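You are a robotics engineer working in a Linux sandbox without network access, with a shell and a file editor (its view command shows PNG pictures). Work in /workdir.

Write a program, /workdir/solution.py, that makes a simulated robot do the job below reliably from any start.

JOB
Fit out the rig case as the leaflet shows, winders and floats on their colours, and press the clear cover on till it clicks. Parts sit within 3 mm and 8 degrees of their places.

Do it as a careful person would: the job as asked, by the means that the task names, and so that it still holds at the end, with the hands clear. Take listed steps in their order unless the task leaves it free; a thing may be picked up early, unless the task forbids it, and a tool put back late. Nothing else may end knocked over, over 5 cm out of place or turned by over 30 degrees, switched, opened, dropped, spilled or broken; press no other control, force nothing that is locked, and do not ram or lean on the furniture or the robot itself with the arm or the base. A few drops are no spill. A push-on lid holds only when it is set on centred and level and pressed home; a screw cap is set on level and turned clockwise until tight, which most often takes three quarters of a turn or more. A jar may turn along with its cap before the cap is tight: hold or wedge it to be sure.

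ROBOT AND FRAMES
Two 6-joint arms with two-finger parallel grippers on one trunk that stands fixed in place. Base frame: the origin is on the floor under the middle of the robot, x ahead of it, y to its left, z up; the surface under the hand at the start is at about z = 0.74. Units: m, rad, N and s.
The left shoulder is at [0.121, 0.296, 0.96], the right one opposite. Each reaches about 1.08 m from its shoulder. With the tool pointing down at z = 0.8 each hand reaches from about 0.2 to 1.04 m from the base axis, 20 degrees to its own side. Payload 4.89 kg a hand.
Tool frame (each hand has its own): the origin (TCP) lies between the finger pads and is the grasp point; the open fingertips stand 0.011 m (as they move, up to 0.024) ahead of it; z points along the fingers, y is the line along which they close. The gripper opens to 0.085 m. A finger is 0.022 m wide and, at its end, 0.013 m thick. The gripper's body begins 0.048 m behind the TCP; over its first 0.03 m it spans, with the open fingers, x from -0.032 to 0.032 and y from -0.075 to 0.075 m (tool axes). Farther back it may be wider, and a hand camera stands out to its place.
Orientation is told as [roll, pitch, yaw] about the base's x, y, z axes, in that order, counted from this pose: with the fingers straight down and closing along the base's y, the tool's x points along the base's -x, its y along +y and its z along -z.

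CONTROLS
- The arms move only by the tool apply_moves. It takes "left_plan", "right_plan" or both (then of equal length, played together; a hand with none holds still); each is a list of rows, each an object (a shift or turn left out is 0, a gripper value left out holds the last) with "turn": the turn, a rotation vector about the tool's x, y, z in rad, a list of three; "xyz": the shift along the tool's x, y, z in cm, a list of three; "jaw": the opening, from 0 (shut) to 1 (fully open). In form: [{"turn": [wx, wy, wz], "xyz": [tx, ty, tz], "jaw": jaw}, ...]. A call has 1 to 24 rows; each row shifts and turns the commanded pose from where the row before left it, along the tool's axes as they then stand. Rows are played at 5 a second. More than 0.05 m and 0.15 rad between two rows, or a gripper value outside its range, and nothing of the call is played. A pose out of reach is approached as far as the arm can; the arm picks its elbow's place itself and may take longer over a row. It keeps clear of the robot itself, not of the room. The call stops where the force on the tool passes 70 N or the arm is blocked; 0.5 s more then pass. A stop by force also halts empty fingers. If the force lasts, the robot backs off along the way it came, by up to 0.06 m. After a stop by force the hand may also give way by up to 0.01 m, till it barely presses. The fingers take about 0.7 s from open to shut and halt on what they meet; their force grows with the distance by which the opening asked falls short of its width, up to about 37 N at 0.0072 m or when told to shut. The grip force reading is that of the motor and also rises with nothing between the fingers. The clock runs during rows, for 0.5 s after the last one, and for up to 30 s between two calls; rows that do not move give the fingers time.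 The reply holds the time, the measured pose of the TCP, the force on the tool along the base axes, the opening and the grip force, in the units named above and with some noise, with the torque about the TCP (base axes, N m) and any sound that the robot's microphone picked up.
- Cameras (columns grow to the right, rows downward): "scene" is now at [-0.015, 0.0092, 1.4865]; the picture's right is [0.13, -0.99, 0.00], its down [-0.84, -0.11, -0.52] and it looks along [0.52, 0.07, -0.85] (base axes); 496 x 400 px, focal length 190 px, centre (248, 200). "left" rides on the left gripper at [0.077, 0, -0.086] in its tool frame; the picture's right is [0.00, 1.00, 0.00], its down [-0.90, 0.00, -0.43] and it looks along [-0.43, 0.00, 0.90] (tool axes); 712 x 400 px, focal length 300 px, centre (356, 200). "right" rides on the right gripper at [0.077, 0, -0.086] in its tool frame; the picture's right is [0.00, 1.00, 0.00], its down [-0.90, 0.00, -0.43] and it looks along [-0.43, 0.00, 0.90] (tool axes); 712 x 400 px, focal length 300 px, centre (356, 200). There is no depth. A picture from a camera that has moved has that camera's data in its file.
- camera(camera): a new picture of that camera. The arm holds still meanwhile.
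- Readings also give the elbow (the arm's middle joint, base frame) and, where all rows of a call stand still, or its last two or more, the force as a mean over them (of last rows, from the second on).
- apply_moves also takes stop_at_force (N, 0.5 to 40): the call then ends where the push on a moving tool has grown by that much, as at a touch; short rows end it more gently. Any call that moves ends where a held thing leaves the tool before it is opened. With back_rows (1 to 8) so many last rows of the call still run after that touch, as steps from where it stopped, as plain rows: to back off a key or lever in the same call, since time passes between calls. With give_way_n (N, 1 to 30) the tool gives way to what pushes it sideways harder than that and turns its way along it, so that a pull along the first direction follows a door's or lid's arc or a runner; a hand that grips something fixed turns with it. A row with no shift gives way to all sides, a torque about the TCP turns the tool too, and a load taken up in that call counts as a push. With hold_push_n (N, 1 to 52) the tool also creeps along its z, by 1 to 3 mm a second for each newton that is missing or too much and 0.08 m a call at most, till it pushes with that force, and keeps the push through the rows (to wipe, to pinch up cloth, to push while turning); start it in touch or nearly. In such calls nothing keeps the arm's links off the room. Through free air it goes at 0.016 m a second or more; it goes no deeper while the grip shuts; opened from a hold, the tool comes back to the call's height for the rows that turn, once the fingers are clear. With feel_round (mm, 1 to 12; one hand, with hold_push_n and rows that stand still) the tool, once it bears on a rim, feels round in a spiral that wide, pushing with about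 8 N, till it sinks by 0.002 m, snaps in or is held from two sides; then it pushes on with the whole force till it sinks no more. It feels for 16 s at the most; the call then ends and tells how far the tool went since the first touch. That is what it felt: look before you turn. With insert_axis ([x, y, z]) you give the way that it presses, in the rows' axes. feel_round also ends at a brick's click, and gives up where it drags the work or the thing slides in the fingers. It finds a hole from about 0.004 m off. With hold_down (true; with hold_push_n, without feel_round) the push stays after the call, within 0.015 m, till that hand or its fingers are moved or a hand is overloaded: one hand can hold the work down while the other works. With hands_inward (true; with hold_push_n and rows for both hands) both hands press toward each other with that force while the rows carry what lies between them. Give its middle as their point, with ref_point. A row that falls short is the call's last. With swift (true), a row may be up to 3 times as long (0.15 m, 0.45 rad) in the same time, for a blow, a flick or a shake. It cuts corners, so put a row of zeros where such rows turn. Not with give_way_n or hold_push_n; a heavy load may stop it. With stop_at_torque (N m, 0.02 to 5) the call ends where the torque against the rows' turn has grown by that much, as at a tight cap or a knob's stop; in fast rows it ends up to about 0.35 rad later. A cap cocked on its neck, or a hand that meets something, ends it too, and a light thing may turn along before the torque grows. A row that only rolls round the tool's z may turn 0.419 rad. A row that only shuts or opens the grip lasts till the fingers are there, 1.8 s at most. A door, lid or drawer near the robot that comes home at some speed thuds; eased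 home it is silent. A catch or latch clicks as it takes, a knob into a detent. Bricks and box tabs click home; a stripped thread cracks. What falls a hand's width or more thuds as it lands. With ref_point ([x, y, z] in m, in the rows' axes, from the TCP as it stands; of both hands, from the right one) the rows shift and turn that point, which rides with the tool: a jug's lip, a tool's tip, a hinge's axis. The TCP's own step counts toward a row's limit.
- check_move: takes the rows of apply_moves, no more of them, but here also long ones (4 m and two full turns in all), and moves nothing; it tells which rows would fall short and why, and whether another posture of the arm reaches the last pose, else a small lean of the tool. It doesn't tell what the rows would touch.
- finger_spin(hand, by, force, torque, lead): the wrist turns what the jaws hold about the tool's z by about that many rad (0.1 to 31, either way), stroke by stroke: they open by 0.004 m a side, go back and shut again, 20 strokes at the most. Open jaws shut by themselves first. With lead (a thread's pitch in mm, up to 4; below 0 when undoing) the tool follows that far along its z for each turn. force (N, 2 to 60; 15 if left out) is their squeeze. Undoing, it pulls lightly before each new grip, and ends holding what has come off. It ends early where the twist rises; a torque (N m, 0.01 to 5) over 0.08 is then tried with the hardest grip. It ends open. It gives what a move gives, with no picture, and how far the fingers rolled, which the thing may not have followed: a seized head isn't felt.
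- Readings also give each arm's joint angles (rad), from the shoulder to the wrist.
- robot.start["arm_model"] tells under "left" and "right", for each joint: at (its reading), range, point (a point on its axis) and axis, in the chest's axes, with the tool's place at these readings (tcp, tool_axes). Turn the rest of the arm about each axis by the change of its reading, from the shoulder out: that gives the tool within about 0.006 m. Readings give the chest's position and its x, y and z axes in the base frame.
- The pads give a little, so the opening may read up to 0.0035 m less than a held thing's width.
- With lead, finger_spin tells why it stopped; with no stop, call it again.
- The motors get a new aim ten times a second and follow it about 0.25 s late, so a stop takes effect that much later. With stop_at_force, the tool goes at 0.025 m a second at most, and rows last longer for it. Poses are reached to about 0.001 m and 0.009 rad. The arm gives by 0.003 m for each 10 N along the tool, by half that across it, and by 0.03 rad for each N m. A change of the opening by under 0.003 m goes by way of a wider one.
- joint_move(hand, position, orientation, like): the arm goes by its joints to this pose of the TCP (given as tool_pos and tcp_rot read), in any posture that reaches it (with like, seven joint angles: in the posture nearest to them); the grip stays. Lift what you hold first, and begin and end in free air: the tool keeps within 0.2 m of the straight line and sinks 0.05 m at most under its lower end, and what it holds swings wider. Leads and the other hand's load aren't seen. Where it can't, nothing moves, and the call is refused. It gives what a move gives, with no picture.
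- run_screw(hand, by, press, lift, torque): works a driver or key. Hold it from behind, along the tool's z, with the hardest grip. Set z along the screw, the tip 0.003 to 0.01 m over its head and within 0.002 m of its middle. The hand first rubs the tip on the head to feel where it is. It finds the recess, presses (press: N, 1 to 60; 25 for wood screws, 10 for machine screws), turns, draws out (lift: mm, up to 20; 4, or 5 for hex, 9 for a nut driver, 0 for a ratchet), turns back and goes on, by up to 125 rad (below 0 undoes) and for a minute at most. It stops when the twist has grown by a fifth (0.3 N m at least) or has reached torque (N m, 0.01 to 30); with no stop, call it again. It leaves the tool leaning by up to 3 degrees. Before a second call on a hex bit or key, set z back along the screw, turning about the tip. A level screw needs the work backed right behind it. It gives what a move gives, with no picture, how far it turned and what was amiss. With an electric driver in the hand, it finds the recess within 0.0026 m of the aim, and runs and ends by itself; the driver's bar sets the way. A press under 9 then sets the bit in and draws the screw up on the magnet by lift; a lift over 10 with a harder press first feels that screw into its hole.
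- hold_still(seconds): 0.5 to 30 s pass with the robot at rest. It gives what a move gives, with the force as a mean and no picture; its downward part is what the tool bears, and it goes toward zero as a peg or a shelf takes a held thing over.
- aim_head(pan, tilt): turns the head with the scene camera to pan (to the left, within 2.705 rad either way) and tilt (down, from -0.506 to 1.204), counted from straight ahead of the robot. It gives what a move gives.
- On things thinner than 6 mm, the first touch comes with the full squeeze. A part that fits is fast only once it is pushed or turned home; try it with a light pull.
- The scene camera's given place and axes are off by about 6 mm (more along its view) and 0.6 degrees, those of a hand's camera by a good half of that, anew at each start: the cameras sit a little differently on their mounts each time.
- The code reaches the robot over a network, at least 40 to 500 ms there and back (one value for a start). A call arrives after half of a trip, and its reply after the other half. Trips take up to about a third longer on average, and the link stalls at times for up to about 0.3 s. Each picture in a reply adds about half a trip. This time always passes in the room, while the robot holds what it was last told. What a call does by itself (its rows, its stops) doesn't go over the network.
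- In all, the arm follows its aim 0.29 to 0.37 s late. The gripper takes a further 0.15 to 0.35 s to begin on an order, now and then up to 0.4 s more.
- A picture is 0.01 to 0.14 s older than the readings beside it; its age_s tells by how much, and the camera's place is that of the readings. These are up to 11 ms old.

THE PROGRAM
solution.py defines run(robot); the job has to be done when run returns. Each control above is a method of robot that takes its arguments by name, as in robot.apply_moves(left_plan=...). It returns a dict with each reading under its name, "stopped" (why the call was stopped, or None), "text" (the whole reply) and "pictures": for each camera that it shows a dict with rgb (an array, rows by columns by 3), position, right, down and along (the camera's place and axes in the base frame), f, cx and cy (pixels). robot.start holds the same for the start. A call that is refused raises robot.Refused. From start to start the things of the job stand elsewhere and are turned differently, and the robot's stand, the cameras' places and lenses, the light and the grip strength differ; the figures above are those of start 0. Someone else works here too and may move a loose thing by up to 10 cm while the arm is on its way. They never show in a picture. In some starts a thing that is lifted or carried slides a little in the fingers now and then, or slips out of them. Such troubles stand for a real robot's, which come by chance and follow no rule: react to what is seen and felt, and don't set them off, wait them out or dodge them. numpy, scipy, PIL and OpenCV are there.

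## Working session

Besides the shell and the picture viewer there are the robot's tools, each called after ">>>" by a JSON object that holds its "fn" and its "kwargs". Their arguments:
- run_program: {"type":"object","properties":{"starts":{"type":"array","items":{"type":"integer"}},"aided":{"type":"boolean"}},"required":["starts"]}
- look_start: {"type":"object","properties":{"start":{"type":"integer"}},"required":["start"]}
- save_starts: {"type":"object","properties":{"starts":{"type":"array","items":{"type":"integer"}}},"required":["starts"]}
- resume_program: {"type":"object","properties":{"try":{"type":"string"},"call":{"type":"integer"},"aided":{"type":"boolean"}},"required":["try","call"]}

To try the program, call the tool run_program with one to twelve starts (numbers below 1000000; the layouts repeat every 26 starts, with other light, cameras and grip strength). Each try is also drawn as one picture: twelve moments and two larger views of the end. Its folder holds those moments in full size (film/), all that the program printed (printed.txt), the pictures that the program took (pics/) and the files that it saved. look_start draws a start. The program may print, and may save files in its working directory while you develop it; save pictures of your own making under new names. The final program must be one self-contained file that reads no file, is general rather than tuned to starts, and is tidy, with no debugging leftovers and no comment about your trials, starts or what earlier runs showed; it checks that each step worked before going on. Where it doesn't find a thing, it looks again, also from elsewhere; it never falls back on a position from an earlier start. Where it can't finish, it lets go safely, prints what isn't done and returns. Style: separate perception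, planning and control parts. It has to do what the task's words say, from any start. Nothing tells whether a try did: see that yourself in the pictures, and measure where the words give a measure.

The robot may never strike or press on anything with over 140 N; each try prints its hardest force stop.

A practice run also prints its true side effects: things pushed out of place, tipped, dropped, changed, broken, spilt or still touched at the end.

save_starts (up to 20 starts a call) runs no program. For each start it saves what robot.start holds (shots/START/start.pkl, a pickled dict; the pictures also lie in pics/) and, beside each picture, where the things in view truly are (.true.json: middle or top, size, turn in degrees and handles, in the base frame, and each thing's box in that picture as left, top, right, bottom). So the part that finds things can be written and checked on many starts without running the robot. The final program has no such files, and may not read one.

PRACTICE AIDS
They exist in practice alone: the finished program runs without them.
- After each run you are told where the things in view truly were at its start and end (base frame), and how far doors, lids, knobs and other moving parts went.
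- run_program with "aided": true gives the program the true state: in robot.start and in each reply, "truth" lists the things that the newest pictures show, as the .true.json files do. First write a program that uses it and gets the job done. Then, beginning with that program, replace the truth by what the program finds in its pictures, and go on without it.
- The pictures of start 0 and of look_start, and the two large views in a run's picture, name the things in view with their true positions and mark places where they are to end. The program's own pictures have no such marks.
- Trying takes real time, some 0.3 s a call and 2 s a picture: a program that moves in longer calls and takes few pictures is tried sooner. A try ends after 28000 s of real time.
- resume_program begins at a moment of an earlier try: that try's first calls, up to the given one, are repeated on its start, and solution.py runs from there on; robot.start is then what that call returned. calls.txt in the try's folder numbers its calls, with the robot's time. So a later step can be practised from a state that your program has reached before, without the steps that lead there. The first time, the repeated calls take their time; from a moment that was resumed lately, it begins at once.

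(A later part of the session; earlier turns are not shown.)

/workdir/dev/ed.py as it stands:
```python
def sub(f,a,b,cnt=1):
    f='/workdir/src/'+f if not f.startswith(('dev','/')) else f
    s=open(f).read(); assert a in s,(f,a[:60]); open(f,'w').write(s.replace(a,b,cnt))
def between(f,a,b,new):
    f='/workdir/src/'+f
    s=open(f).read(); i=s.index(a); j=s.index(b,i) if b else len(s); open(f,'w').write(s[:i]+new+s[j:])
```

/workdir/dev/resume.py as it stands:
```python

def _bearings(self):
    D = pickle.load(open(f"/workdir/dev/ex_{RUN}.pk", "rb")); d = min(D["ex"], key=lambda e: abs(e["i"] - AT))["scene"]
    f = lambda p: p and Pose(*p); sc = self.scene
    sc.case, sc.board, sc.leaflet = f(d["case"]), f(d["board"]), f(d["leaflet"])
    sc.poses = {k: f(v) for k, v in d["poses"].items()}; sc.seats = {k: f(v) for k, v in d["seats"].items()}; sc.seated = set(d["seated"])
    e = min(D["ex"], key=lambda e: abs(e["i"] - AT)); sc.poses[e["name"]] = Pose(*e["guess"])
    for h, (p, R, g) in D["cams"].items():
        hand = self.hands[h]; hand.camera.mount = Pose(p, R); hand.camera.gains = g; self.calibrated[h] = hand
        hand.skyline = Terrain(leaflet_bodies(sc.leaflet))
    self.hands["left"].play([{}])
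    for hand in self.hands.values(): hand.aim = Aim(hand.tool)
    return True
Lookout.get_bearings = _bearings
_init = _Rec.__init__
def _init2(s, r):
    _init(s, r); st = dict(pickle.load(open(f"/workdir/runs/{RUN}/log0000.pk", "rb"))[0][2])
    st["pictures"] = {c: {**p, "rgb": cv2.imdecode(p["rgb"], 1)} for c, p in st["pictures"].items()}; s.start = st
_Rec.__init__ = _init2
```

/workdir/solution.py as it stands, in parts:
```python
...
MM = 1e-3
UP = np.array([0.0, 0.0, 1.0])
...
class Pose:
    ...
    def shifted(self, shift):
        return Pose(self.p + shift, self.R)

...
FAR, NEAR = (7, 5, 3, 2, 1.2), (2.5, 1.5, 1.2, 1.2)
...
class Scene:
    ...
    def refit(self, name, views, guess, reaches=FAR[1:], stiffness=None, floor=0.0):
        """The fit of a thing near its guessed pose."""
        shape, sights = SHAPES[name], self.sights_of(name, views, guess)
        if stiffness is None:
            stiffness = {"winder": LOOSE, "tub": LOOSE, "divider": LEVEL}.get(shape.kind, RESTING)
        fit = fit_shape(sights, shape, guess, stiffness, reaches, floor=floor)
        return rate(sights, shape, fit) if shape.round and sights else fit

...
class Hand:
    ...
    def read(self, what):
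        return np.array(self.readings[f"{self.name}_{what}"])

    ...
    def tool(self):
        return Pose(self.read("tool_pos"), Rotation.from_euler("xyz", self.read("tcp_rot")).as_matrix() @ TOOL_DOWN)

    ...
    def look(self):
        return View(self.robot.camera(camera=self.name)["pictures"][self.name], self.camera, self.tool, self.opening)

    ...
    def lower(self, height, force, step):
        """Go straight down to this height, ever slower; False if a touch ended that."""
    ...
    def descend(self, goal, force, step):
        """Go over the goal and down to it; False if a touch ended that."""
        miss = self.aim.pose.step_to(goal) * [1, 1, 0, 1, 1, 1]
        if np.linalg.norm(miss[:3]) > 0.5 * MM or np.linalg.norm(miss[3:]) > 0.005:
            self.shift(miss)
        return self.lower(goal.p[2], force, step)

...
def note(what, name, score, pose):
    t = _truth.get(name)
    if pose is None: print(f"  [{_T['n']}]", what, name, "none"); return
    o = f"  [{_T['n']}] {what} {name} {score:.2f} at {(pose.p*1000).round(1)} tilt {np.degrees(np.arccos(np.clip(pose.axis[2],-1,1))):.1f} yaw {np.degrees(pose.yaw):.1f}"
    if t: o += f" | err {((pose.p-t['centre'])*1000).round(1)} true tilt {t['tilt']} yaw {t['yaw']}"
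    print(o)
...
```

>>> {"fn": "run_program", "kwargs": {"starts": [330,338,339,340,341,342,343,344,345,346], "aided": true}}

```text
start 330: the program ran to its end; ended at 994 s after 558 calls; force stops 0; side effects: none; picture: runs/034_start330/film.png
truly, at the start (base frame, m): rig case middle [0.481, -0.279, 0.752], turned -92.0 degrees; long divider middle [0.59, 0.095, 0.77], turned -90.0 degrees; short divider middle [0.465, 0.165, 0.77], turned -90.0 degrees; red rig winder middle [0.466, 0.257, 0.775], turned -11.0 degrees; orange rig winder middle [0.777, 0.228, 0.766], turned -74.0 degrees; yellow rig winder middle [0.51, -0.045, 0.775], turned 168.0 degrees; green rig winder middle [0.514, 0.244, 0.775], turned 159.0 degrees; blue rig winder middle [0.663, -0.084, 0.766], turned -91.0 degrees; spare hook tub middle [0.408, 0.162, 0.757], turned 65.0 degrees; small sinker middle [0.566, 0.074, 0.767], turned 14.0 degrees; medium sinker middle [0.563, -0.1, 0.749], turned -4.0 degrees; large sinker middle [0.6, 0.245, 0.771], turned 41.0 degrees; orange float middle [0.631, 0.1, 0.776], turned 30.0 degrees; white float middle [0.428, -0.106, 0.767], turned -28.0 degrees; clear cover middle [0.679, -0.244, 0.782], turned -79.0 degrees; case parts board middle [0.57, 0.095, 0.753], turned -90.0 degrees
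truly, at the end (base frame, m): rig case middle [0.483, -0.279, 0.752], turned -92.0 degrees; long divider middle [0.483, -0.28, 0.766], turned -92.0 degrees; short divider middle [0.447, -0.296, 0.766], turned 178.0 degrees; red rig winder middle [0.521, -0.184, 0.771], turned -92.0 degrees; orange rig winder middle [0.52, -0.218, 0.771], turned -92.0 degrees; yellow rig winder middle [0.52, -0.252, 0.771], turned -92.0 degrees; green rig winder middle [0.519, -0.286, 0.771], turned 89.0 degrees; blue rig winder middle [0.518, -0.32, 0.771], turned -92.0 degrees; spare hook tub middle [0.517, -0.367, 0.762], turned 13.0 degrees; small sinker middle [0.447, -0.185, 0.763], turned 3.0 degrees; medium sinker middle [0.447, -0.223, 0.765], turned 45.0 degrees; large sinker middle [0.446, -0.264, 0.767], turned 47.0 degrees; orange float middle [0.443, -0.329, 0.772], turned 57.0 degrees; white float middle [0.442, -0.371, 0.772], turned -93.0 degrees; clear cover middle [0.483, -0.279, 0.794], turned -92.0 degrees
The rig case is fitted out and closed.

start 338: the program ran to its end; ended at 987 s after 590 calls; force stops 0; side effects: none; picture: runs/034_start338/film.png
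truly, at the start (base frame, m): rig case middle [0.328, -0.082, 0.752], turned -92.0 degrees; long divider middle [0.44, 0.245, 0.77], turned -90.0 degrees; short divider middle [0.315, 0.315, 0.77], turned -90.0 degrees; red rig winder middle [0.474, 0.18, 0.775], turned -166.0 degrees; orange rig winder middle [0.318, 0.199, 0.775], turned -172.0 degrees; yellow rig winder middle [0.624, 0.138, 0.766], turned 136.0 degrees; green rig winder middle [0.253, 0.295, 0.766], turned -179.0 degrees; blue rig winder middle [0.527, 0.404, 0.775], turned 24.0 degrees; spare hook tub middle [0.504, 0.077, 0.766], turned 20.0 degrees; large sinker middle [0.377, 0.344, 0.771], turned 43.0 degrees; orange float middle [0.376, 0.231, 0.776], turned 179.0 degrees; white float middle [0.465, 0.44, 0.767], turned 144.0 degrees; clear cover middle [0.52, -0.098, 0.782], turned -97.0 degrees; case parts board middle [0.42, 0.245, 0.753], turned -90.0 degrees; case leaflet middle [0.778, 0.092, 0.873], turned -93.0 degrees
truly, at the end (base frame, m): rig case middle [0.327, -0.081, 0.752], turned -92.0 degrees; long divider middle [0.328, -0.081, 0.766], turned -92.0 degrees; short divider middle [0.291, -0.098, 0.766], turned 178.0 degrees; red rig winder middle [0.367, 0.014, 0.771], turned 88.0 degrees; orange rig winder middle [0.365, -0.019, 0.771], turned 88.0 degrees; yellow rig winder middle [0.365, -0.053, 0.771], turned 88.0 degrees; green rig winder middle [0.363, -0.087, 0.771], turned 88.0 degrees; blue rig winder middle [0.362, -0.121, 0.771], turned -92.0 degrees; spare hook tub middle [0.362, -0.17, 0.762], turned 47.0 degrees; small sinker middle [0.292, 0.014, 0.763], turned -148.0 degrees; medium sinker middle [0.291, -0.024, 0.765], turned 96.0 degrees; large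 sinker middle [0.29, -0.065, 0.767], turned 36.0 degrees; orange float middle [0.288, -0.13, 0.772], turned -150.0 degrees; white float middle [0.287, -0.172, 0.772], turned 64.0 degrees; clear cover middle [0.327, -0.081, 0.794], turned -92.0 degrees
orange winder: it slipped out of the fingers
The rig case is fitted out and closed.

start 339: the program ran to its end; ended at 1122 s after 716 calls; force stops 0; side effects: none; picture: runs/034_start339/film.png
truly, at the start (base frame, m): rig case middle [0.363, -0.131, 0.752], turned -87.0 degrees; long divider middle [0.44, 0.245, 0.77], turned -90.0 degrees; short divider middle [0.315, 0.315, 0.77], turned -90.0 degrees; red rig winder middle [0.309, 0.027, 0.748], turned -5.0 degrees; orange rig winder middle [0.558, 0.316, 0.775], turned 36.0 degrees; yellow rig winder middle [0.336, 0.406, 0.775], turned -176.0 degrees; green rig winder middle [0.499, 0.055, 0.767], turned 76.0 degrees; blue rig winder middle [0.244, 0.151, 0.766], turned 172.0 degrees; spare hook tub middle [0.678, 0.347, 0.757], turned -160.0 degrees; medium sinker middle [0.594, 0.414, 0.76], turned 131.0 degrees; large sinker middle [0.302, 0.115, 0.771], turned -57.0 degrees; orange float middle [0.489, 0.156, 0.776], turned 7.0 degrees; white float middle [0.594, 0.144, 0.767], turned 122.0 degrees; clear cover middle [0.535, -0.09, 0.782], turned -90.0 degrees; case leaflet middle [0.739, 0.027, 0.873], turned -89.0 degrees; case parts board middle [0.42, 0.245, 0.753], turned -90.0 degrees
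truly, at the end (base frame, m): rig case middle [0.361, -0.131, 0.752], turned -87.0 degrees; long divider middle [0.361, -0.131, 0.766], turned -87.0 degrees; short divider middle [0.327, -0.15, 0.766], turned -177.0 degrees; red rig winder middle [0.391, -0.031, 0.771], turned -87.0 degrees; orange rig winder middle [0.393, -0.066, 0.771], turned 93.0 degrees; yellow rig winder middle [0.395, -0.1, 0.771], turned 93.0 degrees; green rig winder middle [0.398, -0.134, 0.771], turned 93.0 degrees; blue rig winder middle [0.399, -0.168, 0.771], turned -87.0 degrees; spare hook tub middle [0.401, -0.216, 0.762], turned 165.0 degrees; small sinker middle [0.318, -0.04, 0.763], turned -92.0 degrees; medium sinker middle [0.32, -0.077, 0.765], turned 80.0 degrees; large sinker middle [0.322, -0.118, 0.767], turned -81.0 degrees; orange float middle [0.325, -0.183, 0.772], turned -56.0 degrees; white float middle [0.328, -0.225, 0.772], turned 92.0 degrees; clear cover middle [0.361, -0.131, 0.794], turned -87.0 degrees
short divider: it slipped out of the fingers
cover: it doesn't go into its place
The rig case is fitted out and closed.

start 340: the program ran to its end; ended at 909 s after 507 calls; force stops 0; side effects: none; picture: runs/034_start340/film.png
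truly, at the start (base frame, m): rig case middle [0.272, -0.248, 0.752], turned -89.0 degrees; long divider middle [0.39, 0.095, 0.77], turned -90.0 degrees; short divider middle [0.265, 0.165, 0.77], turned -90.0 degrees; red rig winder middle [0.208, 0.173, 0.766], turned -108.0 degrees; orange rig winder middle [0.576, -0.021, 0.766], turned -53.0 degrees; yellow rig winder middle [0.526, -0.037, 0.766], turned 178.0 degrees; green rig winder middle [0.204, -0.029, 0.766], turned -1.0 degrees; blue rig winder middle [0.552, 0.051, 0.766], turned 25.0 degrees; spare hook tub middle [0.211, 0.091, 0.761], turned -176.0 degrees; large sinker middle [0.595, 0.188, 0.762], turned -93.0 degrees; orange float middle [0.36, 0.202, 0.776], turned 94.0 degrees; white float middle [0.272, 0.043, 0.776], turned -48.0 degrees; clear cover middle [0.485, -0.253, 0.782], turned -102.0 degrees; case leaflet middle [0.732, -0.074, 0.873], turned -95.0 degrees; case parts board middle [0.37, 0.095, 0.753], turned -90.0 degrees
truly, at the end (base frame, m): rig case middle [0.271, -0.247, 0.752], turned -89.0 degrees; long divider middle [0.271, -0.248, 0.766], turned -89.0 degrees; short divider middle [0.237, -0.266, 0.766], turned 1.0 degrees; red rig winder middle [0.306, -0.149, 0.771], turned -89.0 degrees; orange rig winder middle [0.306, -0.184, 0.771], turned -89.0 degrees; yellow rig winder middle [0.306, -0.217, 0.771], turned -89.0 degrees; green rig winder middle [0.307, -0.252, 0.771], turned 91.0 degrees; blue rig winder middle [0.307, -0.286, 0.771], turned 91.0 degrees; spare hook tub middle [0.308, -0.334, 0.762], turned 170.0 degrees; small sinker middle [0.232, -0.155, 0.763], turned 123.0 degrees; medium sinker middle [0.232, -0.192, 0.765], turned -46.0 degrees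; large sinker middle [0.232, -0.233, 0.767], turned -146.0 degrees; orange float middle [0.234, -0.298, 0.772], turned 82.0 degrees; white float middle [0.234, -0.339, 0.772], turned -119.0 degrees; clear cover middle [0.271, -0.247, 0.794], turned -89.0 degrees
The rig case is fitted out and closed.

start 341: the program ran to its end; ended at 1112 s after 647 calls; force stops 0; side effects: none; picture: runs/034_start341/film.png
truly, at the start (base frame, m): rig case middle [0.394, -0.155, 0.752], turned -85.0 degrees; long divider middle [0.49, 0.195, 0.77], turned -90.0 degrees; short divider middle [0.365, 0.265, 0.77], turned -90.0 degrees; red rig winder middle [0.649, 0.297, 0.766], turned -7.0 degrees; orange rig winder middle [0.318, 0.23, 0.766], turned 169.0 degrees; yellow rig winder middle [0.681, 0.172, 0.766], turned 68.0 degrees; green rig winder middle [0.696, 0.037, 0.766], turned 99.0 degrees; blue rig winder middle [0.708, 0.299, 0.766], turned 131.0 degrees; spare hook tub middle [0.474, 0.035, 0.766], turned -58.0 degrees; medium sinker middle [0.354, 0.099, 0.769], turned -22.0 degrees; large sinker middle [0.46, 0.177, 0.771], turned -156.0 degrees; orange float middle [0.555, 0.105, 0.776], turned 146.0 degrees; white float middle [0.693, 0.227, 0.767], turned -112.0 degrees; clear cover middle [0.627, -0.133, 0.782], turned -87.0 degrees; case leaflet middle [0.848, 0.035, 0.873], turned -88.0 degrees; case parts board middle [0.47, 0.195, 0.753], turned -90.0 degrees
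truly, at the end (base frame, m): rig case middle [0.393, -0.161, 0.752], turned -85.0 degrees; long divider middle [0.393, -0.161, 0.766], turned -85.0 degrees; short divider middle [0.359, -0.182, 0.766], turned -175.0 degrees; red rig winder middle [0.42, -0.061, 0.771], turned -85.0 degrees; orange rig winder middle [0.424, -0.095, 0.771], turned 95.0 degrees; yellow rig winder middle [0.426, -0.129, 0.771], turned 95.0 degrees; green rig winder middle [0.429, -0.163, 0.771], turned 95.0 degrees; blue rig winder middle [0.431, -0.197, 0.771], turned 95.0 degrees; spare hook tub middle [0.435, -0.244, 0.762], turned -26.0 degrees; small sinker middle [0.346, -0.072, 0.763], turned -65.0 degrees; medium sinker middle [0.35, -0.108, 0.765], turned -70.0 degrees; large sinker middle [0.353, -0.149, 0.767], turned 5.0 degrees; orange float middle [0.359, -0.215, 0.772], turned -164.0 degrees; white float middle [0.362, -0.256, 0.772], turned -136.0 degrees; clear cover middle [0.393, -0.161, 0.794], turned -85.0 degrees
large sinker: it slipped out of the fingers
large sinker: it slipped out of the fingers
large sinker: it slipped out of the fingers
The rig case is fitted out and closed.

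start 342: the program ran to its end; ended at 1001 s after 596 calls; force stops 0; side effects: none; picture: runs/034_start342/film.png
truly, at the start (base frame, m): rig case middle [0.434, -0.268, 0.752], turned -89.0 degrees; long divider middle [0.54, 0.095, 0.77], turned -90.0 degrees; short divider middle [0.415, 0.165, 0.77], turned -90.0 degrees; red rig winder middle [0.749, -0.074, 0.766], turned 166.0 degrees; orange rig winder middle [0.729, 0.017, 0.766], turned 45.0 degrees; yellow rig winder middle [0.449, 0.261, 0.775], turned 155.0 degrees; green rig winder middle [0.708, -0.079, 0.748], turned 77.0 degrees; blue rig winder middle [0.571, -0.071, 0.775], turned 49.0 degrees; spare hook tub middle [0.478, -0.067, 0.766], turned 78.0 degrees; small sinker middle [0.588, 0.283, 0.747], turned -178.0 degrees; medium sinker middle [0.623, 0.244, 0.769], turned 38.0 degrees; large sinker middle [0.419, 0.093, 0.771], turned -119.0 degrees; orange float middle [0.385, 0.197, 0.776], turned 80.0 degrees; white float middle [0.694, 0.118, 0.767], turned 30.0 degrees; clear cover middle [0.647, -0.246, 0.782], turned 88.0 degrees; case parts board middle [0.52, 0.095, 0.753], turned -90.0 degrees
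truly, at the end (base frame, m): rig case middle [0.433, -0.267, 0.752], turned -88.0 degrees; long divider middle [0.433, -0.267, 0.766], turned -88.0 degrees; short divider middle [0.399, -0.286, 0.766], turned -178.0 degrees; red rig winder middle [0.467, -0.17, 0.771], turned 92.0 degrees; orange rig winder middle [0.467, -0.204, 0.771], turned 92.0 degrees; yellow rig winder middle [0.469, -0.237, 0.771], turned 92.0 degrees; green rig winder middle [0.47, -0.272, 0.771], turned -88.0 degrees; blue rig winder middle [0.47, -0.306, 0.771], turned 92.0 degrees; spare hook tub middle [0.472, -0.353, 0.762], turned 44.0 degrees; medium sinker middle [0.393, -0.212, 0.765], turned 43.0 degrees; large sinker middle [0.394, -0.254, 0.767], turned -141.0 degrees; orange float middle [0.397, -0.318, 0.772], turned 13.0 degrees; white float middle [0.398, -0.361, 0.772], turned -10.0 degrees; clear cover middle [0.433, -0.267, 0.794], turned 92.0 degrees
The rig case is fitted out and closed.

start 343: the program ran to its end; ended at 850 s after 536 calls; force stops 0; side effects: none; picture: runs/034_start343/film.png
truly, at the start (base frame, m): rig case middle [0.293, -0.236, 0.752], turned -87.0 degrees; long divider middle [0.39, 0.145, 0.77], turned -90.0 degrees; short divider middle [0.265, 0.215, 0.77], turned -90.0 degrees; red rig winder middle [0.279, 0.274, 0.775], turned -102.0 degrees; orange rig winder middle [0.434, 0.217, 0.775], turned 107.0 degrees; yellow rig winder middle [0.36, 0.337, 0.766], turned -76.0 degrees; green rig winder middle [0.463, -0.012, 0.775], turned 122.0 degrees; blue rig winder middle [0.204, 0.288, 0.766], turned 28.0 degrees; spare hook tub middle [0.22, 0.169, 0.763], turned 93.0 degrees; small sinker middle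 [0.45, 0.276, 0.767], turned 175.0 degrees; medium sinker middle [0.268, -0.014, 0.769], turned -61.0 degrees; large sinker middle [0.473, 0.12, 0.771], turned 64.0 degrees; orange float middle [0.544, -0.028, 0.767], turned 133.0 degrees; white float middle [0.335, 0.129, 0.776], turned -109.0 degrees; clear cover middle [0.489, -0.222, 0.782], turned -87.0 degrees; case leaflet middle [0.719, 0.025, 0.873], turned -92.0 degrees
truly, at the end (base frame, m): rig case middle [0.294, -0.237, 0.752], turned -86.0 degrees; long divider middle [0.294, -0.238, 0.766], turned -86.0 degrees; short divider middle [0.26, -0.257, 0.766], turned 4.0 degrees; red rig winder middle [0.323, -0.139, 0.771], turned -86.0 degrees; orange rig winder middle [0.326, -0.173, 0.771], turned 94.0 degrees; yellow rig winder middle [0.328, -0.207, 0.771], turned -86.0 degrees; green rig winder middle [0.33, -0.241, 0.771], turned 94.0 degrees; blue rig winder middle [0.333, -0.274, 0.771], turned 94.0 degrees; spare hook tub middle [0.335, -0.322, 0.762], turned 95.0 degrees; small sinker middle [0.25, -0.147, 0.763], turned 158.0 degrees; medium sinker middle [0.253, -0.184, 0.765], turned -9.0 degrees; large sinker middle [0.256, -0.225, 0.767], turned 27.0 degrees; orange float middle [0.26, -0.29, 0.772], turned 85.0 degrees; white float middle [0.262, -0.332, 0.772], turned -170.0 degrees; clear cover middle [0.294, -0.237, 0.794], turned -86.0 degrees
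The rig case is fitted out and closed.

start 344: the program ran to its end; ended at 999 s after 524 calls; force stops 0; side effects: none; picture: runs/034_start344/film.png
truly, at the start (base frame, m): rig case middle [0.304, -0.284, 0.752], turned -105.0 degrees; long divider middle [0.39, 0.095, 0.77], turned -90.0 degrees; short divider middle [0.265, 0.165, 0.77], turned -90.0 degrees; red rig winder middle [0.267, 0.011, 0.775], turned -118.0 degrees; orange rig winder middle [0.358, -0.046, 0.775], turned 162.0 degrees; yellow rig winder middle [0.587, 0.255, 0.766], turned 103.0 degrees; green rig winder middle [0.564, -0.093, 0.766], turned -87.0 degrees; blue rig winder middle [0.587, 0.019, 0.766], turned -138.0 degrees; spare hook tub middle [0.281, -0.066, 0.766], turned 23.0 degrees; medium sinker middle [0.353, 0.289, 0.76], turned -165.0 degrees; large sinker middle [0.503, -0.029, 0.771], turned -51.0 degrees; orange float middle [0.254, 0.245, 0.776], turned -17.0 degrees; white float middle [0.199, 0.183, 0.767], turned -171.0 degrees; clear cover middle [0.532, -0.283, 0.782], turned -77.0 degrees; case leaflet middle [0.763, -0.102, 0.873], turned -89.0 degrees; red beaded hook middle [0.459, -0.562, 0.756], turned -76.0 degrees
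truly, at the end (base frame, m): rig case middle [0.304, -0.286, 0.752], turned -105.0 degrees; long divider middle [0.304, -0.286, 0.766], turned -105.0 degrees; short divider middle [0.265, -0.294, 0.766], turned -15.0 degrees; red rig winder middle [0.364, -0.202, 0.771], turned -105.0 degrees; orange rig winder middle [0.355, -0.234, 0.771], turned -106.0 degrees; yellow rig winder middle [0.346, -0.267, 0.771], turned 75.0 degrees; green rig winder middle [0.337, -0.3, 0.771], turned -105.0 degrees; blue rig winder middle [0.328, -0.333, 0.771], turned -105.0 degrees; spare hook tub middle [0.316, -0.378, 0.762], turned 20.0 degrees; small sinker middle [0.291, -0.186, 0.763], turned -10.0 degrees; medium sinker middle [0.281, -0.221, 0.765], turned 87.0 degrees; large sinker middle [0.271, -0.262, 0.767], turned -84.0 degrees; orange float middle [0.254, -0.324, 0.772], turned 84.0 degrees; white float middle [0.243, -0.365, 0.772], turned -115.0 degrees; clear cover middle [0.304, -0.286, 0.794], turned -105.0 degrees
medium sinker: it slipped out of the fingers
The rig case is fitted out and closed.

start 345: the program ran to its end; ended at 797 s after 479 calls; force stops 0; side effects: none; picture: runs/034_start345/film.png
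truly, at the start (base frame, m): rig case middle [0.345, -0.235, 0.752], turned -85.0 degrees; long divider middle [0.44, 0.095, 0.77], turned -90.0 degrees; short divider middle [0.315, 0.165, 0.77], turned -90.0 degrees; red rig winder middle [0.498, -0.051, 0.775], turned -85.0 degrees; orange rig winder middle [0.481, 0.149, 0.775], turned -176.0 degrees; yellow rig winder middle [0.654, 0.222, 0.766], turned -64.0 degrees; green rig winder middle [0.533, 0.236, 0.775], turned -63.0 degrees; blue rig winder middle [0.375, 0.129, 0.775], turned -5.0 degrees; spare hook tub middle [0.27, 0.01, 0.763], turned -132.0 degrees; small sinker middle [0.61, 0.032, 0.758], turned 107.0 degrees; large sinker middle [0.615, -0.028, 0.762], turned -11.0 degrees; orange float middle [0.251, 0.113, 0.767], turned 140.0 degrees; white float middle [0.473, 0.248, 0.776], turned -28.0 degrees; clear cover middle [0.58, -0.267, 0.782], turned -107.0 degrees; case leaflet middle [0.808, -0.141, 0.873], turned -91.0 degrees; red beaded hook middle [0.509, -0.562, 0.756], turned -76.0 degrees
truly, at the end (base frame, m): rig case middle [0.344, -0.236, 0.752], turned -84.0 degrees; long divider middle [0.344, -0.235, 0.766], turned -84.0 degrees; short divider middle [0.311, -0.257, 0.766], turned -174.0 degrees; red rig winder middle [0.371, -0.136, 0.771], turned -84.0 degrees; orange rig winder middle [0.374, -0.17, 0.771], turned 96.0 degrees; yellow rig winder middle [0.377, -0.203, 0.771], turned -84.0 degrees; green rig winder middle [0.379, -0.237, 0.771], turned -85.0 degrees; blue rig winder middle [0.384, -0.27, 0.771], turned -84.0 degrees; spare hook tub middle [0.388, -0.319, 0.762], turned -82.0 degrees; small sinker middle [0.296, -0.147, 0.763], turned 81.0 degrees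; medium sinker middle [0.3, -0.184, 0.765], turned -82.0 degrees; large sinker middle [0.304, -0.224, 0.767], turned -43.0 degrees; orange float middle [0.311, -0.288, 0.772], turned 100.0 degrees; white float middle [0.314, -0.331, 0.772], turned -65.0 degrees; clear cover middle [0.344, -0.236, 0.794], turned -84.0 degrees
The rig case is fitted out and closed.

start 346: the program ran to its end; ended at 1041 s after 543 calls; force stops 0; side effects: none; picture: runs/034_start346/film.png
truly, at the start (base frame, m): rig case middle [0.453, -0.217, 0.752], turned 90.0 degrees; long divider middle [0.54, 0.195, 0.77], turned -90.0 degrees; short divider middle [0.415, 0.265, 0.77], turned -90.0 degrees; red rig winder middle [0.373, 0.387, 0.766], turned 118.0 degrees; orange rig winder middle [0.498, 0.174, 0.775], turned 84.0 degrees; yellow rig winder middle [0.728, -0.003, 0.766], turned -31.0 degrees; green rig winder middle [0.449, 0.318, 0.775], turned -26.0 degrees; blue rig winder middle [0.763, 0.295, 0.766], turned 34.0 degrees; spare hook tub middle [0.362, 0.129, 0.762], turned -56.0 degrees; small sinker middle [0.521, 0.399, 0.758], turned -124.0 degrees; medium sinker middle [0.389, 0.253, 0.769], turned 15.0 degrees; large sinker middle [0.352, 0.082, 0.751], turned -102.0 degrees; orange float middle [0.492, -0.017, 0.767], turned 113.0 degrees; white float middle [0.601, 0.352, 0.776], turned -177.0 degrees; clear cover middle [0.643, -0.193, 0.782], turned -96.0 degrees; case parts board middle [0.52, 0.195, 0.753], turned -90.0 degrees
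truly, at the end (base frame, m): rig case middle [0.454, -0.217, 0.752], turned 89.0 degrees; long divider middle [0.454, -0.216, 0.766], turned -91.0 degrees; short divider middle [0.49, -0.199, 0.766], turned 179.0 degrees; red rig winder middle [0.417, -0.313, 0.771], turned 89.0 degrees; orange rig winder middle [0.418, -0.279, 0.771], turned 89.0 degrees; yellow rig winder middle [0.417, -0.245, 0.771], turned -91.0 degrees; green rig winder middle [0.419, -0.211, 0.771], turned -91.0 degrees; blue rig winder middle [0.419, -0.177, 0.771], turned 89.0 degrees; spare hook tub middle [0.419, -0.128, 0.762], turned -74.0 degrees; small sinker middle [0.49, -0.31, 0.763], turned 170.0 degrees; medium sinker middle [0.492, -0.273, 0.765], turned -57.0 degrees; large sinker middle [0.492, -0.232, 0.767], turned -25.0 degrees; orange float middle [0.494, -0.168, 0.772], turned 58.0 degrees; white float middle [0.494, -0.126, 0.772], turned 125.0 degrees; clear cover middle [0.454, -0.217, 0.794], turned -91.0 degrees
The rig case is fitted out and closed.
```

```bash
cd /workdir && ls && ls runs | tail -15 && cat build.sh && wc -l src/*.py
```

```text
build.sh
dev
pics
runs
shots
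solution.py
src
start0
tab.py
v
033_start334
033_start335
033_start336
033_start337
033_start352
034_start330
034_start338
034_start339
034_start340
034_start341
034_start342
034_start343
034_start344
034_start345
034_start346
#!/bin/bash
cd /workdir
if [ "$1" = final ]; then cat src/*.py | grep -v '#DBG' > solution.py
elif [ "$1" = faults ]; then (cat src/*.py dev/wrap.py; echo "$2"; cat dev/faults.py) > solution.py
elif [ "$1" = resume ]; then (cat src/*.py dev/wrap.py; echo "RUN=\"$2\"; AT=$3"; cat dev/resume.py) > solution.py
else cat src/*.py dev/wrap.py > solution.py; fi
python3 -c "compile(open('solution.py').read(),'s','exec')"; wc -l solution.py
    94 src/a_geometry.py
    72 src/b1_models.py
    81 src/b2_shapes.py
    49 src/b3_places.py
   186 src/c1_camera.py
   119 src/c2_case.py
   189 src/c3_things.py
   346 src/c4_scene.py
    95 src/d_kinematics.py
    90 src/e1_terrain.py
   333 src/e2_grasps.py
   251 src/f_hand.py
   228 src/g_lookout.py
   384 src/h_job.py
  2517 total
```

```bash
cd /workdir && ./build.sh final && cp solution.py dev/final_a.py && (python3 -m pyflakes solution.py 2>&1 | head -20); cat > dev/unused.py <<'EOF'
import ast,sys
src=open('/workdir/solution.py').read(); t=ast.parse(src)
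for f in ast.walk(t):
    if isinstance(f,ast.FunctionDef):
        st={};ld=set()
        for n in ast.walk(f):
            if isinstance(n,ast.Name):
                if isinstance(n.ctx,ast.Store): st.setdefault(n.id,n.lineno)
                else: ld.add(n.id)
        for a in f.args.args:
            if a.arg not in ld and a.arg!='self': print('arg',f.name,a.arg,f.lineno)
        for k,v in st.items():
            if k not in ld and k!='_': print('var',f.name,k,v)
names={}
for n in ast.walk(t):
    if isinstance(n,(ast.FunctionDef,ast.ClassDef)): names[n.name]=n.lineno
for n in t.body:
    if isinstance(n,ast.Assign):
        for x in n.targets:
            for y in ast.walk(x):
                if isinstance(y,ast.Name): names[y.id]=n.lineno
    if isinstance(n,(ast.Import,ast.ImportFrom)):
        for a in n.names: names[(a.asname or a.name).split('.')[0]]=n.lineno
used=set()
for n in ast.walk(t):
    if isinstance(n,ast.Name) and isinstance(n.ctx,ast.Load): used.add(n.id)
    if isinstance(n,ast.Attribute) and isinstance(n.ctx,ast.Load): used.add(n.attr)
for k,v in names.items():
    if k not in used and not k.startswith('__'): print('global',k,v)
at={}
for n in ast.walk(t):
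    if isinstance(n,ast.Attribute) and isinstance(n.ctx,ast.Store): at.setdefault(n.attr,n.lineno)
for k,v in at.items():
    if k not in used: print('attr',k,v)
print('long',[i+1 for i,l in enumerate(src.split('\n')) if len(l)>130])
EOF
python3 dev/unused.py; grep -n -i "note\b\|traceback\|truth\|open(\|pickle" solution.py | head -20; grep -c DBG src/*.py
```

```text
2490 solution.py
python3.13: No module named pyflakes
var take pose 2152
var feel_down free 2173
var set_down free 2239
global run 2482
long []
src/a_geometry.py:0
src/b1_models.py:0
src/b2_shapes.py:0
src/b3_places.py:0
src/c1_camera.py:0
src/c2_case.py:0
src/c3_things.py:0
src/c4_scene.py:3
src/d_kinematics.py:0
src/e1_terrain.py:0
src/e2_grasps.py:0
src/f_hand.py:0
src/g_lookout.py:7
src/h_job.py:17
```

```bash
cd /workdir && cat src/h_job.py
```

```text
# ---------------------------------------------------------------- control: carrying one thing

FEELING_ROUND = np.vstack([np.zeros((1, 3)), 1.2 * circle(4), 2.3 * circle(8)[[1, 5, 3, 7, 0, 4, 2, 6]]]) * MM


def held_in(tool, thing, grip):
    """The thing's pose in the tool's frame once the fingers have shut on it, which centres it between them."""
    held = tool.inverse() @ thing
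    held.p[1] = grip.tool.inverse().p[1]
    return held


class Carry:
    """Carries out a planned transfer of one thing."""

    def __init__(self, lookout, name, transfer):
        self.lookout, self.scene, self.name, self.shape = lookout, lookout.scene, name, SHAPES[name]
        self.transfer, self.hand = transfer, lookout.hands[transfer.hand]
        self.held = transfer.grip.tool.inverse()
        self.bottomed = False

    def take(self):
        """Grip the thing and lift it."""
        scene, hand, name, stance = self.scene, self.hand, self.name, self.transfer.take
        if not hand.travel(stance.tool):
            raise Setback("there is no way to it", hand.name, stance.tool)
        score, pose = scene.refit(name, [hand.look()], scene.poses[name], NEAR)
        note("confirm", name, score, pose)  #DBG
        if score < 0.55 * SURE[self.shape.kind] and not scene.only_hidden(name):
            raise Setback("it isn't where it was")
        free = hand.descend(stance.tool.shifted(0.024 * UP), 4, 4 * MM)
        if free:
            hand.line_up(stance.tool, 0.8 * MM)
            free = hand.lower(stance.tool.p[2], 3, 2 * MM)
        if not free and hand.tool.p[2] > stance.tool.p[2] + 2 * MM:
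            print("   touched", (hand.tool.p - stance.tool.p) * 1000)  #DBG
            raise Obstruction("the fingers touched something on the way down", hand.name, stance.tool)
        if self.transfer.grip.feel:
            self.feel_down()
        hand.set_opening(0)
        self.held = held_in(hand.tool, stance.thing, self.transfer.grip)
        print("   width", hand.opening, self.transfer.grip.width, hand.read("gripper_force"))  #DBG
        self.check_width()
        note("gripped", name, 0, hand.tool @ self.held)  #DBG
        hand.load, hand.load_width = self.held.outward(bulk(name)), self.transfer.grip.width
        hand.rise()

    def feel_down(self):
        """Touch what the thing lies on, and rise by as much as the fingertips advance when they shut."""
        hand, stance, grip = self.hand, self.transfer.take, self.transfer.grip
        advance = fingertip_lead(grip.width) - fingertip_lead(stance.opening)
        free = hand.lower(stance.tool.p[2] - grip.feel - advance, 2.5, 0.8 * MM)
        print("   felt", free, (hand.tool.p - stance.tool.p) * 1000, advance * 1000, hand.read("force"))  #DBG
        hand.lift(np.clip(stance.tool.p[2] - 1.5 * MM - hand.tool.p[2], 0, max(advance - 0.3 * MM, 0)))

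    def drag(self):
        """Press the shut fingertips on the thing and draw it along."""
        hand, start, end = self.hand, self.transfer.take.tool, self.transfer.leave.tool
        if not hand.travel(start):
            raise Setback("there is no way to it", hand.name, start)
        if hand.descend(start.shifted(0.012 * UP), 4, 4 * MM):
            hand.line_up(start, 0.8 * MM)
            if not hand.lower(start.p[2] - 4 * MM, 2, MM):
                print("   drag", (hand.tool.p - start.p) * 1000, (end.p - start.p) * 1000)  #DBG
                hand.wipe(end.p - start.p, 3)
                print("   dragged", (hand.tool.p - start.p) * 1000, hand.read("force"))  #DBG
                self.scene.poses[self.name] = self.scene.poses[self.name].shifted(0.7 * (end.p - start.p))
        hand.rise()

    def pass_on(self):
        """Hand the thing over to the other hand, and have that bring it into its place."""
        giver, give, transfer = self.hand, self.transfer.leave, self.transfer.follows
        taker, take = self.lookout.hands[transfer.hand], transfer.take
        taker.set_opening(take.opening)
        if not giver.travel(give.thing @ self.held.inverse()):
            raise Setback("there is no way to the other hand", giver.name, give.tool)
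        pose = giver.tool @ self.held @ give.thing.inverse() @ take.thing
        goal = pose @ transfer.grip.tool
        if not taker.travel(goal.shifted(-0.05 * goal.axis)):
            raise Setback("the other hand can't get to it", taker.name, take.tool)
        note("meeting", self.name, 0, pose); taker.look()  #DBG
        try:
            taker.shift(taker.tool.step_to(goal.shifted(-0.03 * goal.axis)))
            if not taker.move(straight(taker.aim.pose, goal.p - taker.tool.p, 4 * MM), 1, stop_at_force=4):
                raise Setback("the other hand touched it too soon")
            held = held_in(taker.tool, pose, transfer.grip)
            taker.set_opening(0)
            print("   handover", taker.opening, taker.read("force"), giver.read("force"))  #DBG
            if abs(taker.opening - transfer.grip.width) > 2 * MM:
                raise Setback("the other hand didn't get hold of it")
        except Setback:
            taker.back_off(take.opening)
            raise
        self.transfer, self.hand, self.held = transfer, taker, held
        taker.load, taker.load_width = held.outward(bulk(self.name)), transfer.grip.width
        giver.back_off(give.opening)
        self.lookout.use(taker)
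        self.insert()

    def check_width(self):
        """Make sure that the fingers have the right thing; the sinkers are told apart by their width."""
        scene, width = self.scene, self.hand.opening
        if self.name in SINKERS and self.transfer.grip.width == self.shape.size[0]:
            for other in set(SINKERS) - scene.seated:
                if abs(width - SHAPES[other].size[0]) < MM:
                    scene.felt.add(other)
                    scene.relabel(self.name, other, scene.poses[self.name])
        if abs(width - self.transfer.grip.width) > (4 if self.transfer.grip.feel else 2) * MM:
            self.hand.let_go(self.transfer.take.opening)
            scene.doubt(self.name)
            raise Setback("the grip had the wrong width", self.hand.name, self.transfer.take.tool)

    def leave(self, stance):
        self.scene.poses[self.name] = self.hand.tool @ self.held
        self.hand.let_go(stance.opening)

    def set_down(self):
        """Leave the thing on a free spot."""
        hand, stance = self.hand, self.transfer.leave
        goal = stance.thing @ self.held.inverse()
        if not hand.travel(goal):
            raise Setback("there is no way to the free spot", hand.name, stance.tool)
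        free = hand.descend(goal.shifted(-1.5 * MM * UP), 2, 0.8 * MM)
        print("   set down", free, (hand.tool.p - goal.p) * 1000)  #DBG
        if hand.tool.p[2] > goal.p[2] + 0.022:
            raise Obstruction("the spot for it isn't free", hand.name, stance.tool)
        self.leave(stance)

    def put_back(self, stances):
        """Leave the thing at the first of these stances that the hand gets to, or else right below the hand."""
        hand = self.lookout.use(self.hand)
        for stance in stances:
            goal = stance.thing @ self.held.inverse()
            if hand.travel(goal):
                self.thread(goal, 0.018 if stance is self.transfer.home else 0.04, np.eye(3))
                break
        else:
            hand.lower(TABLE, 3, 2 * MM)
        self.leave(stance)

    def thread(self, goal, depth, axes, beyond=3 * MM):
        """Lower the thing into a holder this deep; where it lands on the rim, feel round for the way in."""
        hand, stops, offsets = self.hand, [], list(FEELING_ROUND @ axes.T)
        while offsets and len(stops) < 18:
            target = goal.shifted(offsets[0])
            hand.line_up(target)
            free = hand.lower(goal.p[2] - beyond, 5, 1.2 * MM)
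            miss = hand.tool.p - target.p
            print("   thread", free, offsets[0] * 1000, miss * 1000, hand.read("force"))  #DBG
            stops.append(miss[2])
            repeats = 5 if self.shape.kind == "divider" else 2
            slid = len(stops) >= repeats and np.ptp(stops[-repeats:]) < MM and miss[2] < depth - 3 * MM
            if free or slid or miss[2] < 2.8 * MM:
                self.bottomed = free or miss[2] < 2.8 * MM
                return True
            if np.hypot(*miss[:2]) < 0.7 * MM or len(stops) > 2:
                offsets.pop(0)
            hand.lift(2.5 * MM)
        return False

    def insert(self):
        """Bring the thing into its place in the case, and leave it there."""
        scene, hand, name, stance = self.scene, self.hand, self.name, self.transfer.leave
        place, fall = scene.case.inverse() @ stance.thing, SHORT_FALL.get(name, 0)
        depth = SEAT_DEPTH[self.shape.kind] - fall
        aside = [0, -3 * MM * (name == "short divider"), depth + 5 * MM]
        goal = lambda shift=0: scene.case @ place.shifted(shift) @ self.held.inverse()
        for _ in range(3):
            if not hand.travel(goal()):
                raise Setback("there is no way to the case", hand.name, stance.tool)
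            if self.case_stays():
                if not hand.descend(goal(aside), 4, 3 * MM):
                    hand.lift(3 * MM)
                if self.case_stays():
                    break
        else:
            raise Setback("the case doesn't stay put")
        if not self.thread(goal(), depth, scene.case.R, 0 if fall else 3 * MM):
            raise Setback("it doesn't go into its place")
        if name == "cover":
            self.press_home(goal())
        self.leave(stance)

    def case_stays(self):
        """Look at the case, which is loose; False if it has been moved."""
        pose, before = self.hand.tool @ self.held, self.scene.case.outward(CASE_BLOCK)
        note("held", self.name, 0, pose)  #DBG
        self.lookout.track_case(self.hand.look(), [pose.outward(points) for points, _ in self.shape.pieces])
        return np.abs(self.scene.case.outward(CASE_BLOCK) - before).max() < 6 * MM

    def press_home(self, goal):
        hand = self.hand
        for force in (32, 40):
            hand.lower(goal.p[2] - 0.015, force, MM)
            print("   pressed", force, (hand.tool.p - goal.p) * 1000, hand.sounds[-3:])  #DBG
            if any("snap" in sound or "click" in sound for sound in hand.sounds[-4:]):
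                return
        raise NoClick("it doesn't click")


# ---------------------------------------------------------------- control: the job

class Job:
    def __init__(self, robot):
        readings = dict(robot.start)
        self.hands = {name: Hand(robot, name, readings) for name in HANDS}
        self.lookout = Lookout(self.hands)
        self.scene = self.lookout.scene
        self.shunned, self.setbacks = [], []

    def planner(self, name, without=()):
        planner = Planner({hand.name: hand.arm for hand in self.lookout.ready_hands()}, self.scene, name, without)
        planner.refused += self.shunned
        return planner

    def checked(self, planner, plan):
        """The first transfer of this planning function that the robot itself finds within reach, or None."""
        for _ in range(20):
            transfer = plan()
            if transfer is None:
                break
            hand = self.lookout.use(self.hands[transfer.hand])
            hand.set_opening(transfer.take.opening)
            short = [stance.tool for stance in (transfer.take, transfer.leave) if not hand.can_reach(stance.tool)]
            print("   plan", transfer.hand, round(transfer.cost, 1), transfer.grip.cost, "refused", len(short))  #DBG
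            if not short:
                return transfer
            planner.refused += [(hand.name, tool) for tool in short]
        return None

    def carry_out(self, name, transfer, ending):
        """Take the thing and end with this step.

        After a setback the hand is left empty and clear; after the same one again, this grip is shunned."""
        carry = Carry(self.lookout, name, transfer)
        try:
            try:
                carry.take()
                ending(carry)
            except Setback as setback:
                if setback.tool is None and str(setback) in self.setbacks:
                    self.shunned.append((transfer.hand, transfer.take.tool))
                self.setbacks.append(str(setback))
                if carry.hand.holding:
                    carry.put_back([self.planner(name).refuge(carry.transfer), carry.transfer.home])
                raise
        finally:
            hand = carry.hand
            if hand.load_width:
                note("lost", name, 0, hand.tool)  #DBG
                pose = hand.tool @ carry.held
                self.scene.poses[name] = Pose([*pose.p[:2], TABLE + 0.02], pose.R)
                hand.let_go(hand.opening + 0.008)
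        return carry

    def set_aside(self, planner, shunned=None):
        """Move the planner's thing to a free spot, away from the shunned point; False if there is no way."""
        scene, name = self.scene, planner.name
        transfer = self.checked(planner, lambda: planner.stopover(scene.poses[name], scene.drop_point(name), shunned))
        if transfer is not None:
            self.carry_out(name, transfer, Carry.set_down)
        return transfer is not None

    def drag_clear(self, planner):
        """Draw the planner's thing off what hems it in; False if there is no way."""
        name = planner.name
        transfer = self.checked(planner, lambda: planner.drag(self.scene.poses[name]))
        if transfer is not None:
            Carry(self.lookout, name, transfer).drag()
        return transfer is not None

    def make_room(self, name):
        """Move a loose neighbour away that keeps the fingers from this thing; False if there is none."""
        scene, start = self.scene, self.scene.poses[name]
        gaps = {other: np.linalg.norm(pose.p - start.p) for other, pose in scene.poses.items()
                if other != name and other not in scene.seated and SHAPES[other].round}
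        for other in sorted(gaps, key=gaps.get):
            if (gaps[other] < 0.08 + SHAPES[name].reach and self.planner(name, [other]).can_take(start)
                    and self.lookout.locate(other) and self.set_aside(self.planner(other), start.p)):
                return True
        return False

    def advance(self, name):
        """Bring a thing that has just been seen one step nearer to its place; False if there is no way."""
        scene, planner = self.scene, self.planner(name)
        start, seat = scene.poses[name], scene.drop_point(name)
        transfer = self.checked(planner, lambda: planner.transfer(start, [seat]))
        if transfer is None and name in HOLDERS:
            transfer = self.checked(planner, lambda: planner.handover(start, seat))
        if transfer is not None:
            carry = self.carry_out(name, transfer, Carry.pass_on if transfer.follows else Carry.insert)
            self.check_seats([name], [carry.hand.look()], wary=not carry.bottomed)
            return True
        return SHAPES[name].round and self.set_aside(planner) or self.make_room(name) or self.drag_clear(planner)

    def check_seats(self, names, views, wary=False):
        """Count as seated those of these things that the views, or else a closer look, find in their places."""
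        scene = self.scene
        self.lookout.track_case(views[-1])
        for name in names:
            scene.seated.add(name)
            scene.move_case(scene.case)
            doubtful = wary or not scene.shows_seated(name, views)
            if doubtful and self.lookout.locate(name) and not scene.at_seat(name, scene.poses[name]):
                print(f"{name}: it isn't in its place")
                scene.seated.remove(name)
            scene.move_case(scene.case)

    def fit_part(self, name):
        """Go on with one thing till it sits in its place or nothing more can be done about it."""
        scene = self.scene
        self.shunned, self.setbacks, scene.doubted = [], [], []
        for _ in range(10):
            try:
                if name in scene.seated:
                    return
                if not self.lookout.locate(name):
                    print(f"{name}: it can't be found")
                    return
                if name != "cover" and scene.at_seat(name, scene.poses[name]):
                    scene.seated.add(name)
                elif not self.advance(name):
                    print(f"{name}: the fingers can't get at it")
                    if not (self.shunned or scene.doubt(name)):
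                        return
                    self.shunned = []
            except Setback as setback:
                print(f"{name}: {setback}")
                if isinstance(setback, NoClick):
                    return
                if setback.tool is not None:
                    self.shunned.append((setback.hand, setback.tool))
                if isinstance(setback, Obstruction):
                    point = setback.tool.p
                    self.lookout.find_loose(self.lookout.survey(point, 0.14), point, 0.14)
                    self.lookout.locate("cover")

    def secure(self, name):
        """Stand a thing that is about to topple off the board on a safe spot, before the board gets jogged."""
        try:
            if self.scene.on_brink(name) and self.lookout.locate(name) and self.scene.on_brink(name):
                self.set_aside(self.planner(name))
        except Setback as setback:
            print(f"{name}: {setback}")

    def do(self):
        scene, parts = self.scene, [name for name in SHAPES if name != "cover"]
        if not self.lookout.get_bearings():
            return
        for name, pose in self.scene.poses.items(): note("survey", name, 0, pose)  #DBG
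        for name in parts:
            self.secure(name)
        for _ in range(3):
            for name in parts:
                self.fit_part(name)
            views = self.lookout.case_views(self.lookout.ready_hands()[0], CALIBRATION_VIEWS[::2])
            if views:
                self.check_seats([name for name in parts if name in scene.seated], views)
            if scene.seated.issuperset(parts):
                self.fit_part("cover")
            if "cover" in scene.seated:
                return

    def withdraw(self):
        """Set down what a hand may still hold, and bring the hands out of the way."""
        for hand in self.hands.values():
            if hand.holding:
                hand.lower(TABLE, 3, 2 * MM)
                hand.let_go(hand.opening + 0.008)
        self.lookout.hand.park()


def run(robot):
    job = Job(robot)
    for step in (job.do, job.withdraw):
        try:
            step()
        except Exception as trouble:
            print("CRASH " + traceback.format_exc()[-1500:])  #DBG
            print(f"Gave up: {trouble}")
    undone = [name for name in SHAPES if name not in job.scene.seated]
    print("Not in place: " + ", ".join(undone) if undone else "The rig case is fitted out and closed.")
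```

```bash
cd /workdir && cat > /tmp/e1.py <<'EOF'
exec(open('/workdir/dev/ed.py').read())
sub('h_job.py','''        score, pose = scene.refit(name, [hand.look()], scene.poses[name], NEAR)
        note("confirm", name, score, pose)  #DBG
''','''        score, _ = scene.refit(name, [hand.look()], scene.poses[name], NEAR)
        note("confirm", name, score, _)  #DBG
''')
sub('h_job.py','''        free = hand.lower(stance.tool.p[2] - grip.feel - advance, 2.5, 0.8 * MM)
        print("   felt", free, (hand''','''        hand.lower(stance.tool.p[2] - grip.feel - advance, 2.5, 0.8 * MM)
        print("   felt", (hand''')
sub('h_job.py','''        free = hand.descend(goal.shifted(-1.5 * MM * UP), 2, 0.8 * MM)
        print("   set down", free, (hand''','''        hand.descend(goal.shifted(-1.5 * MM * UP), 2, 0.8 * MM)
        print("   set down", (hand''')
EOF
python3 /tmp/e1.py; ./build.sh final; python3 dev/unused.py; cp solution.py dev/final_035.py; grep -n "#" solution.py | grep -v "^[0-9]*:# ---" | head -80
```

```text
2490 solution.py
global run 2482
long []
102:# The case, in mm from its middle on the table. Rings are x, y, top and outer radius.
268:# How far each kind goes down into its holder, and how far short of the bottom the fingers must leave it.
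652:# How firmly a fit is tied to its guess: along, then about, the three axes.
797:# The scores at which a thing counts as found in a survey, as seen in its seat, and as fitted beyond doubt.
```

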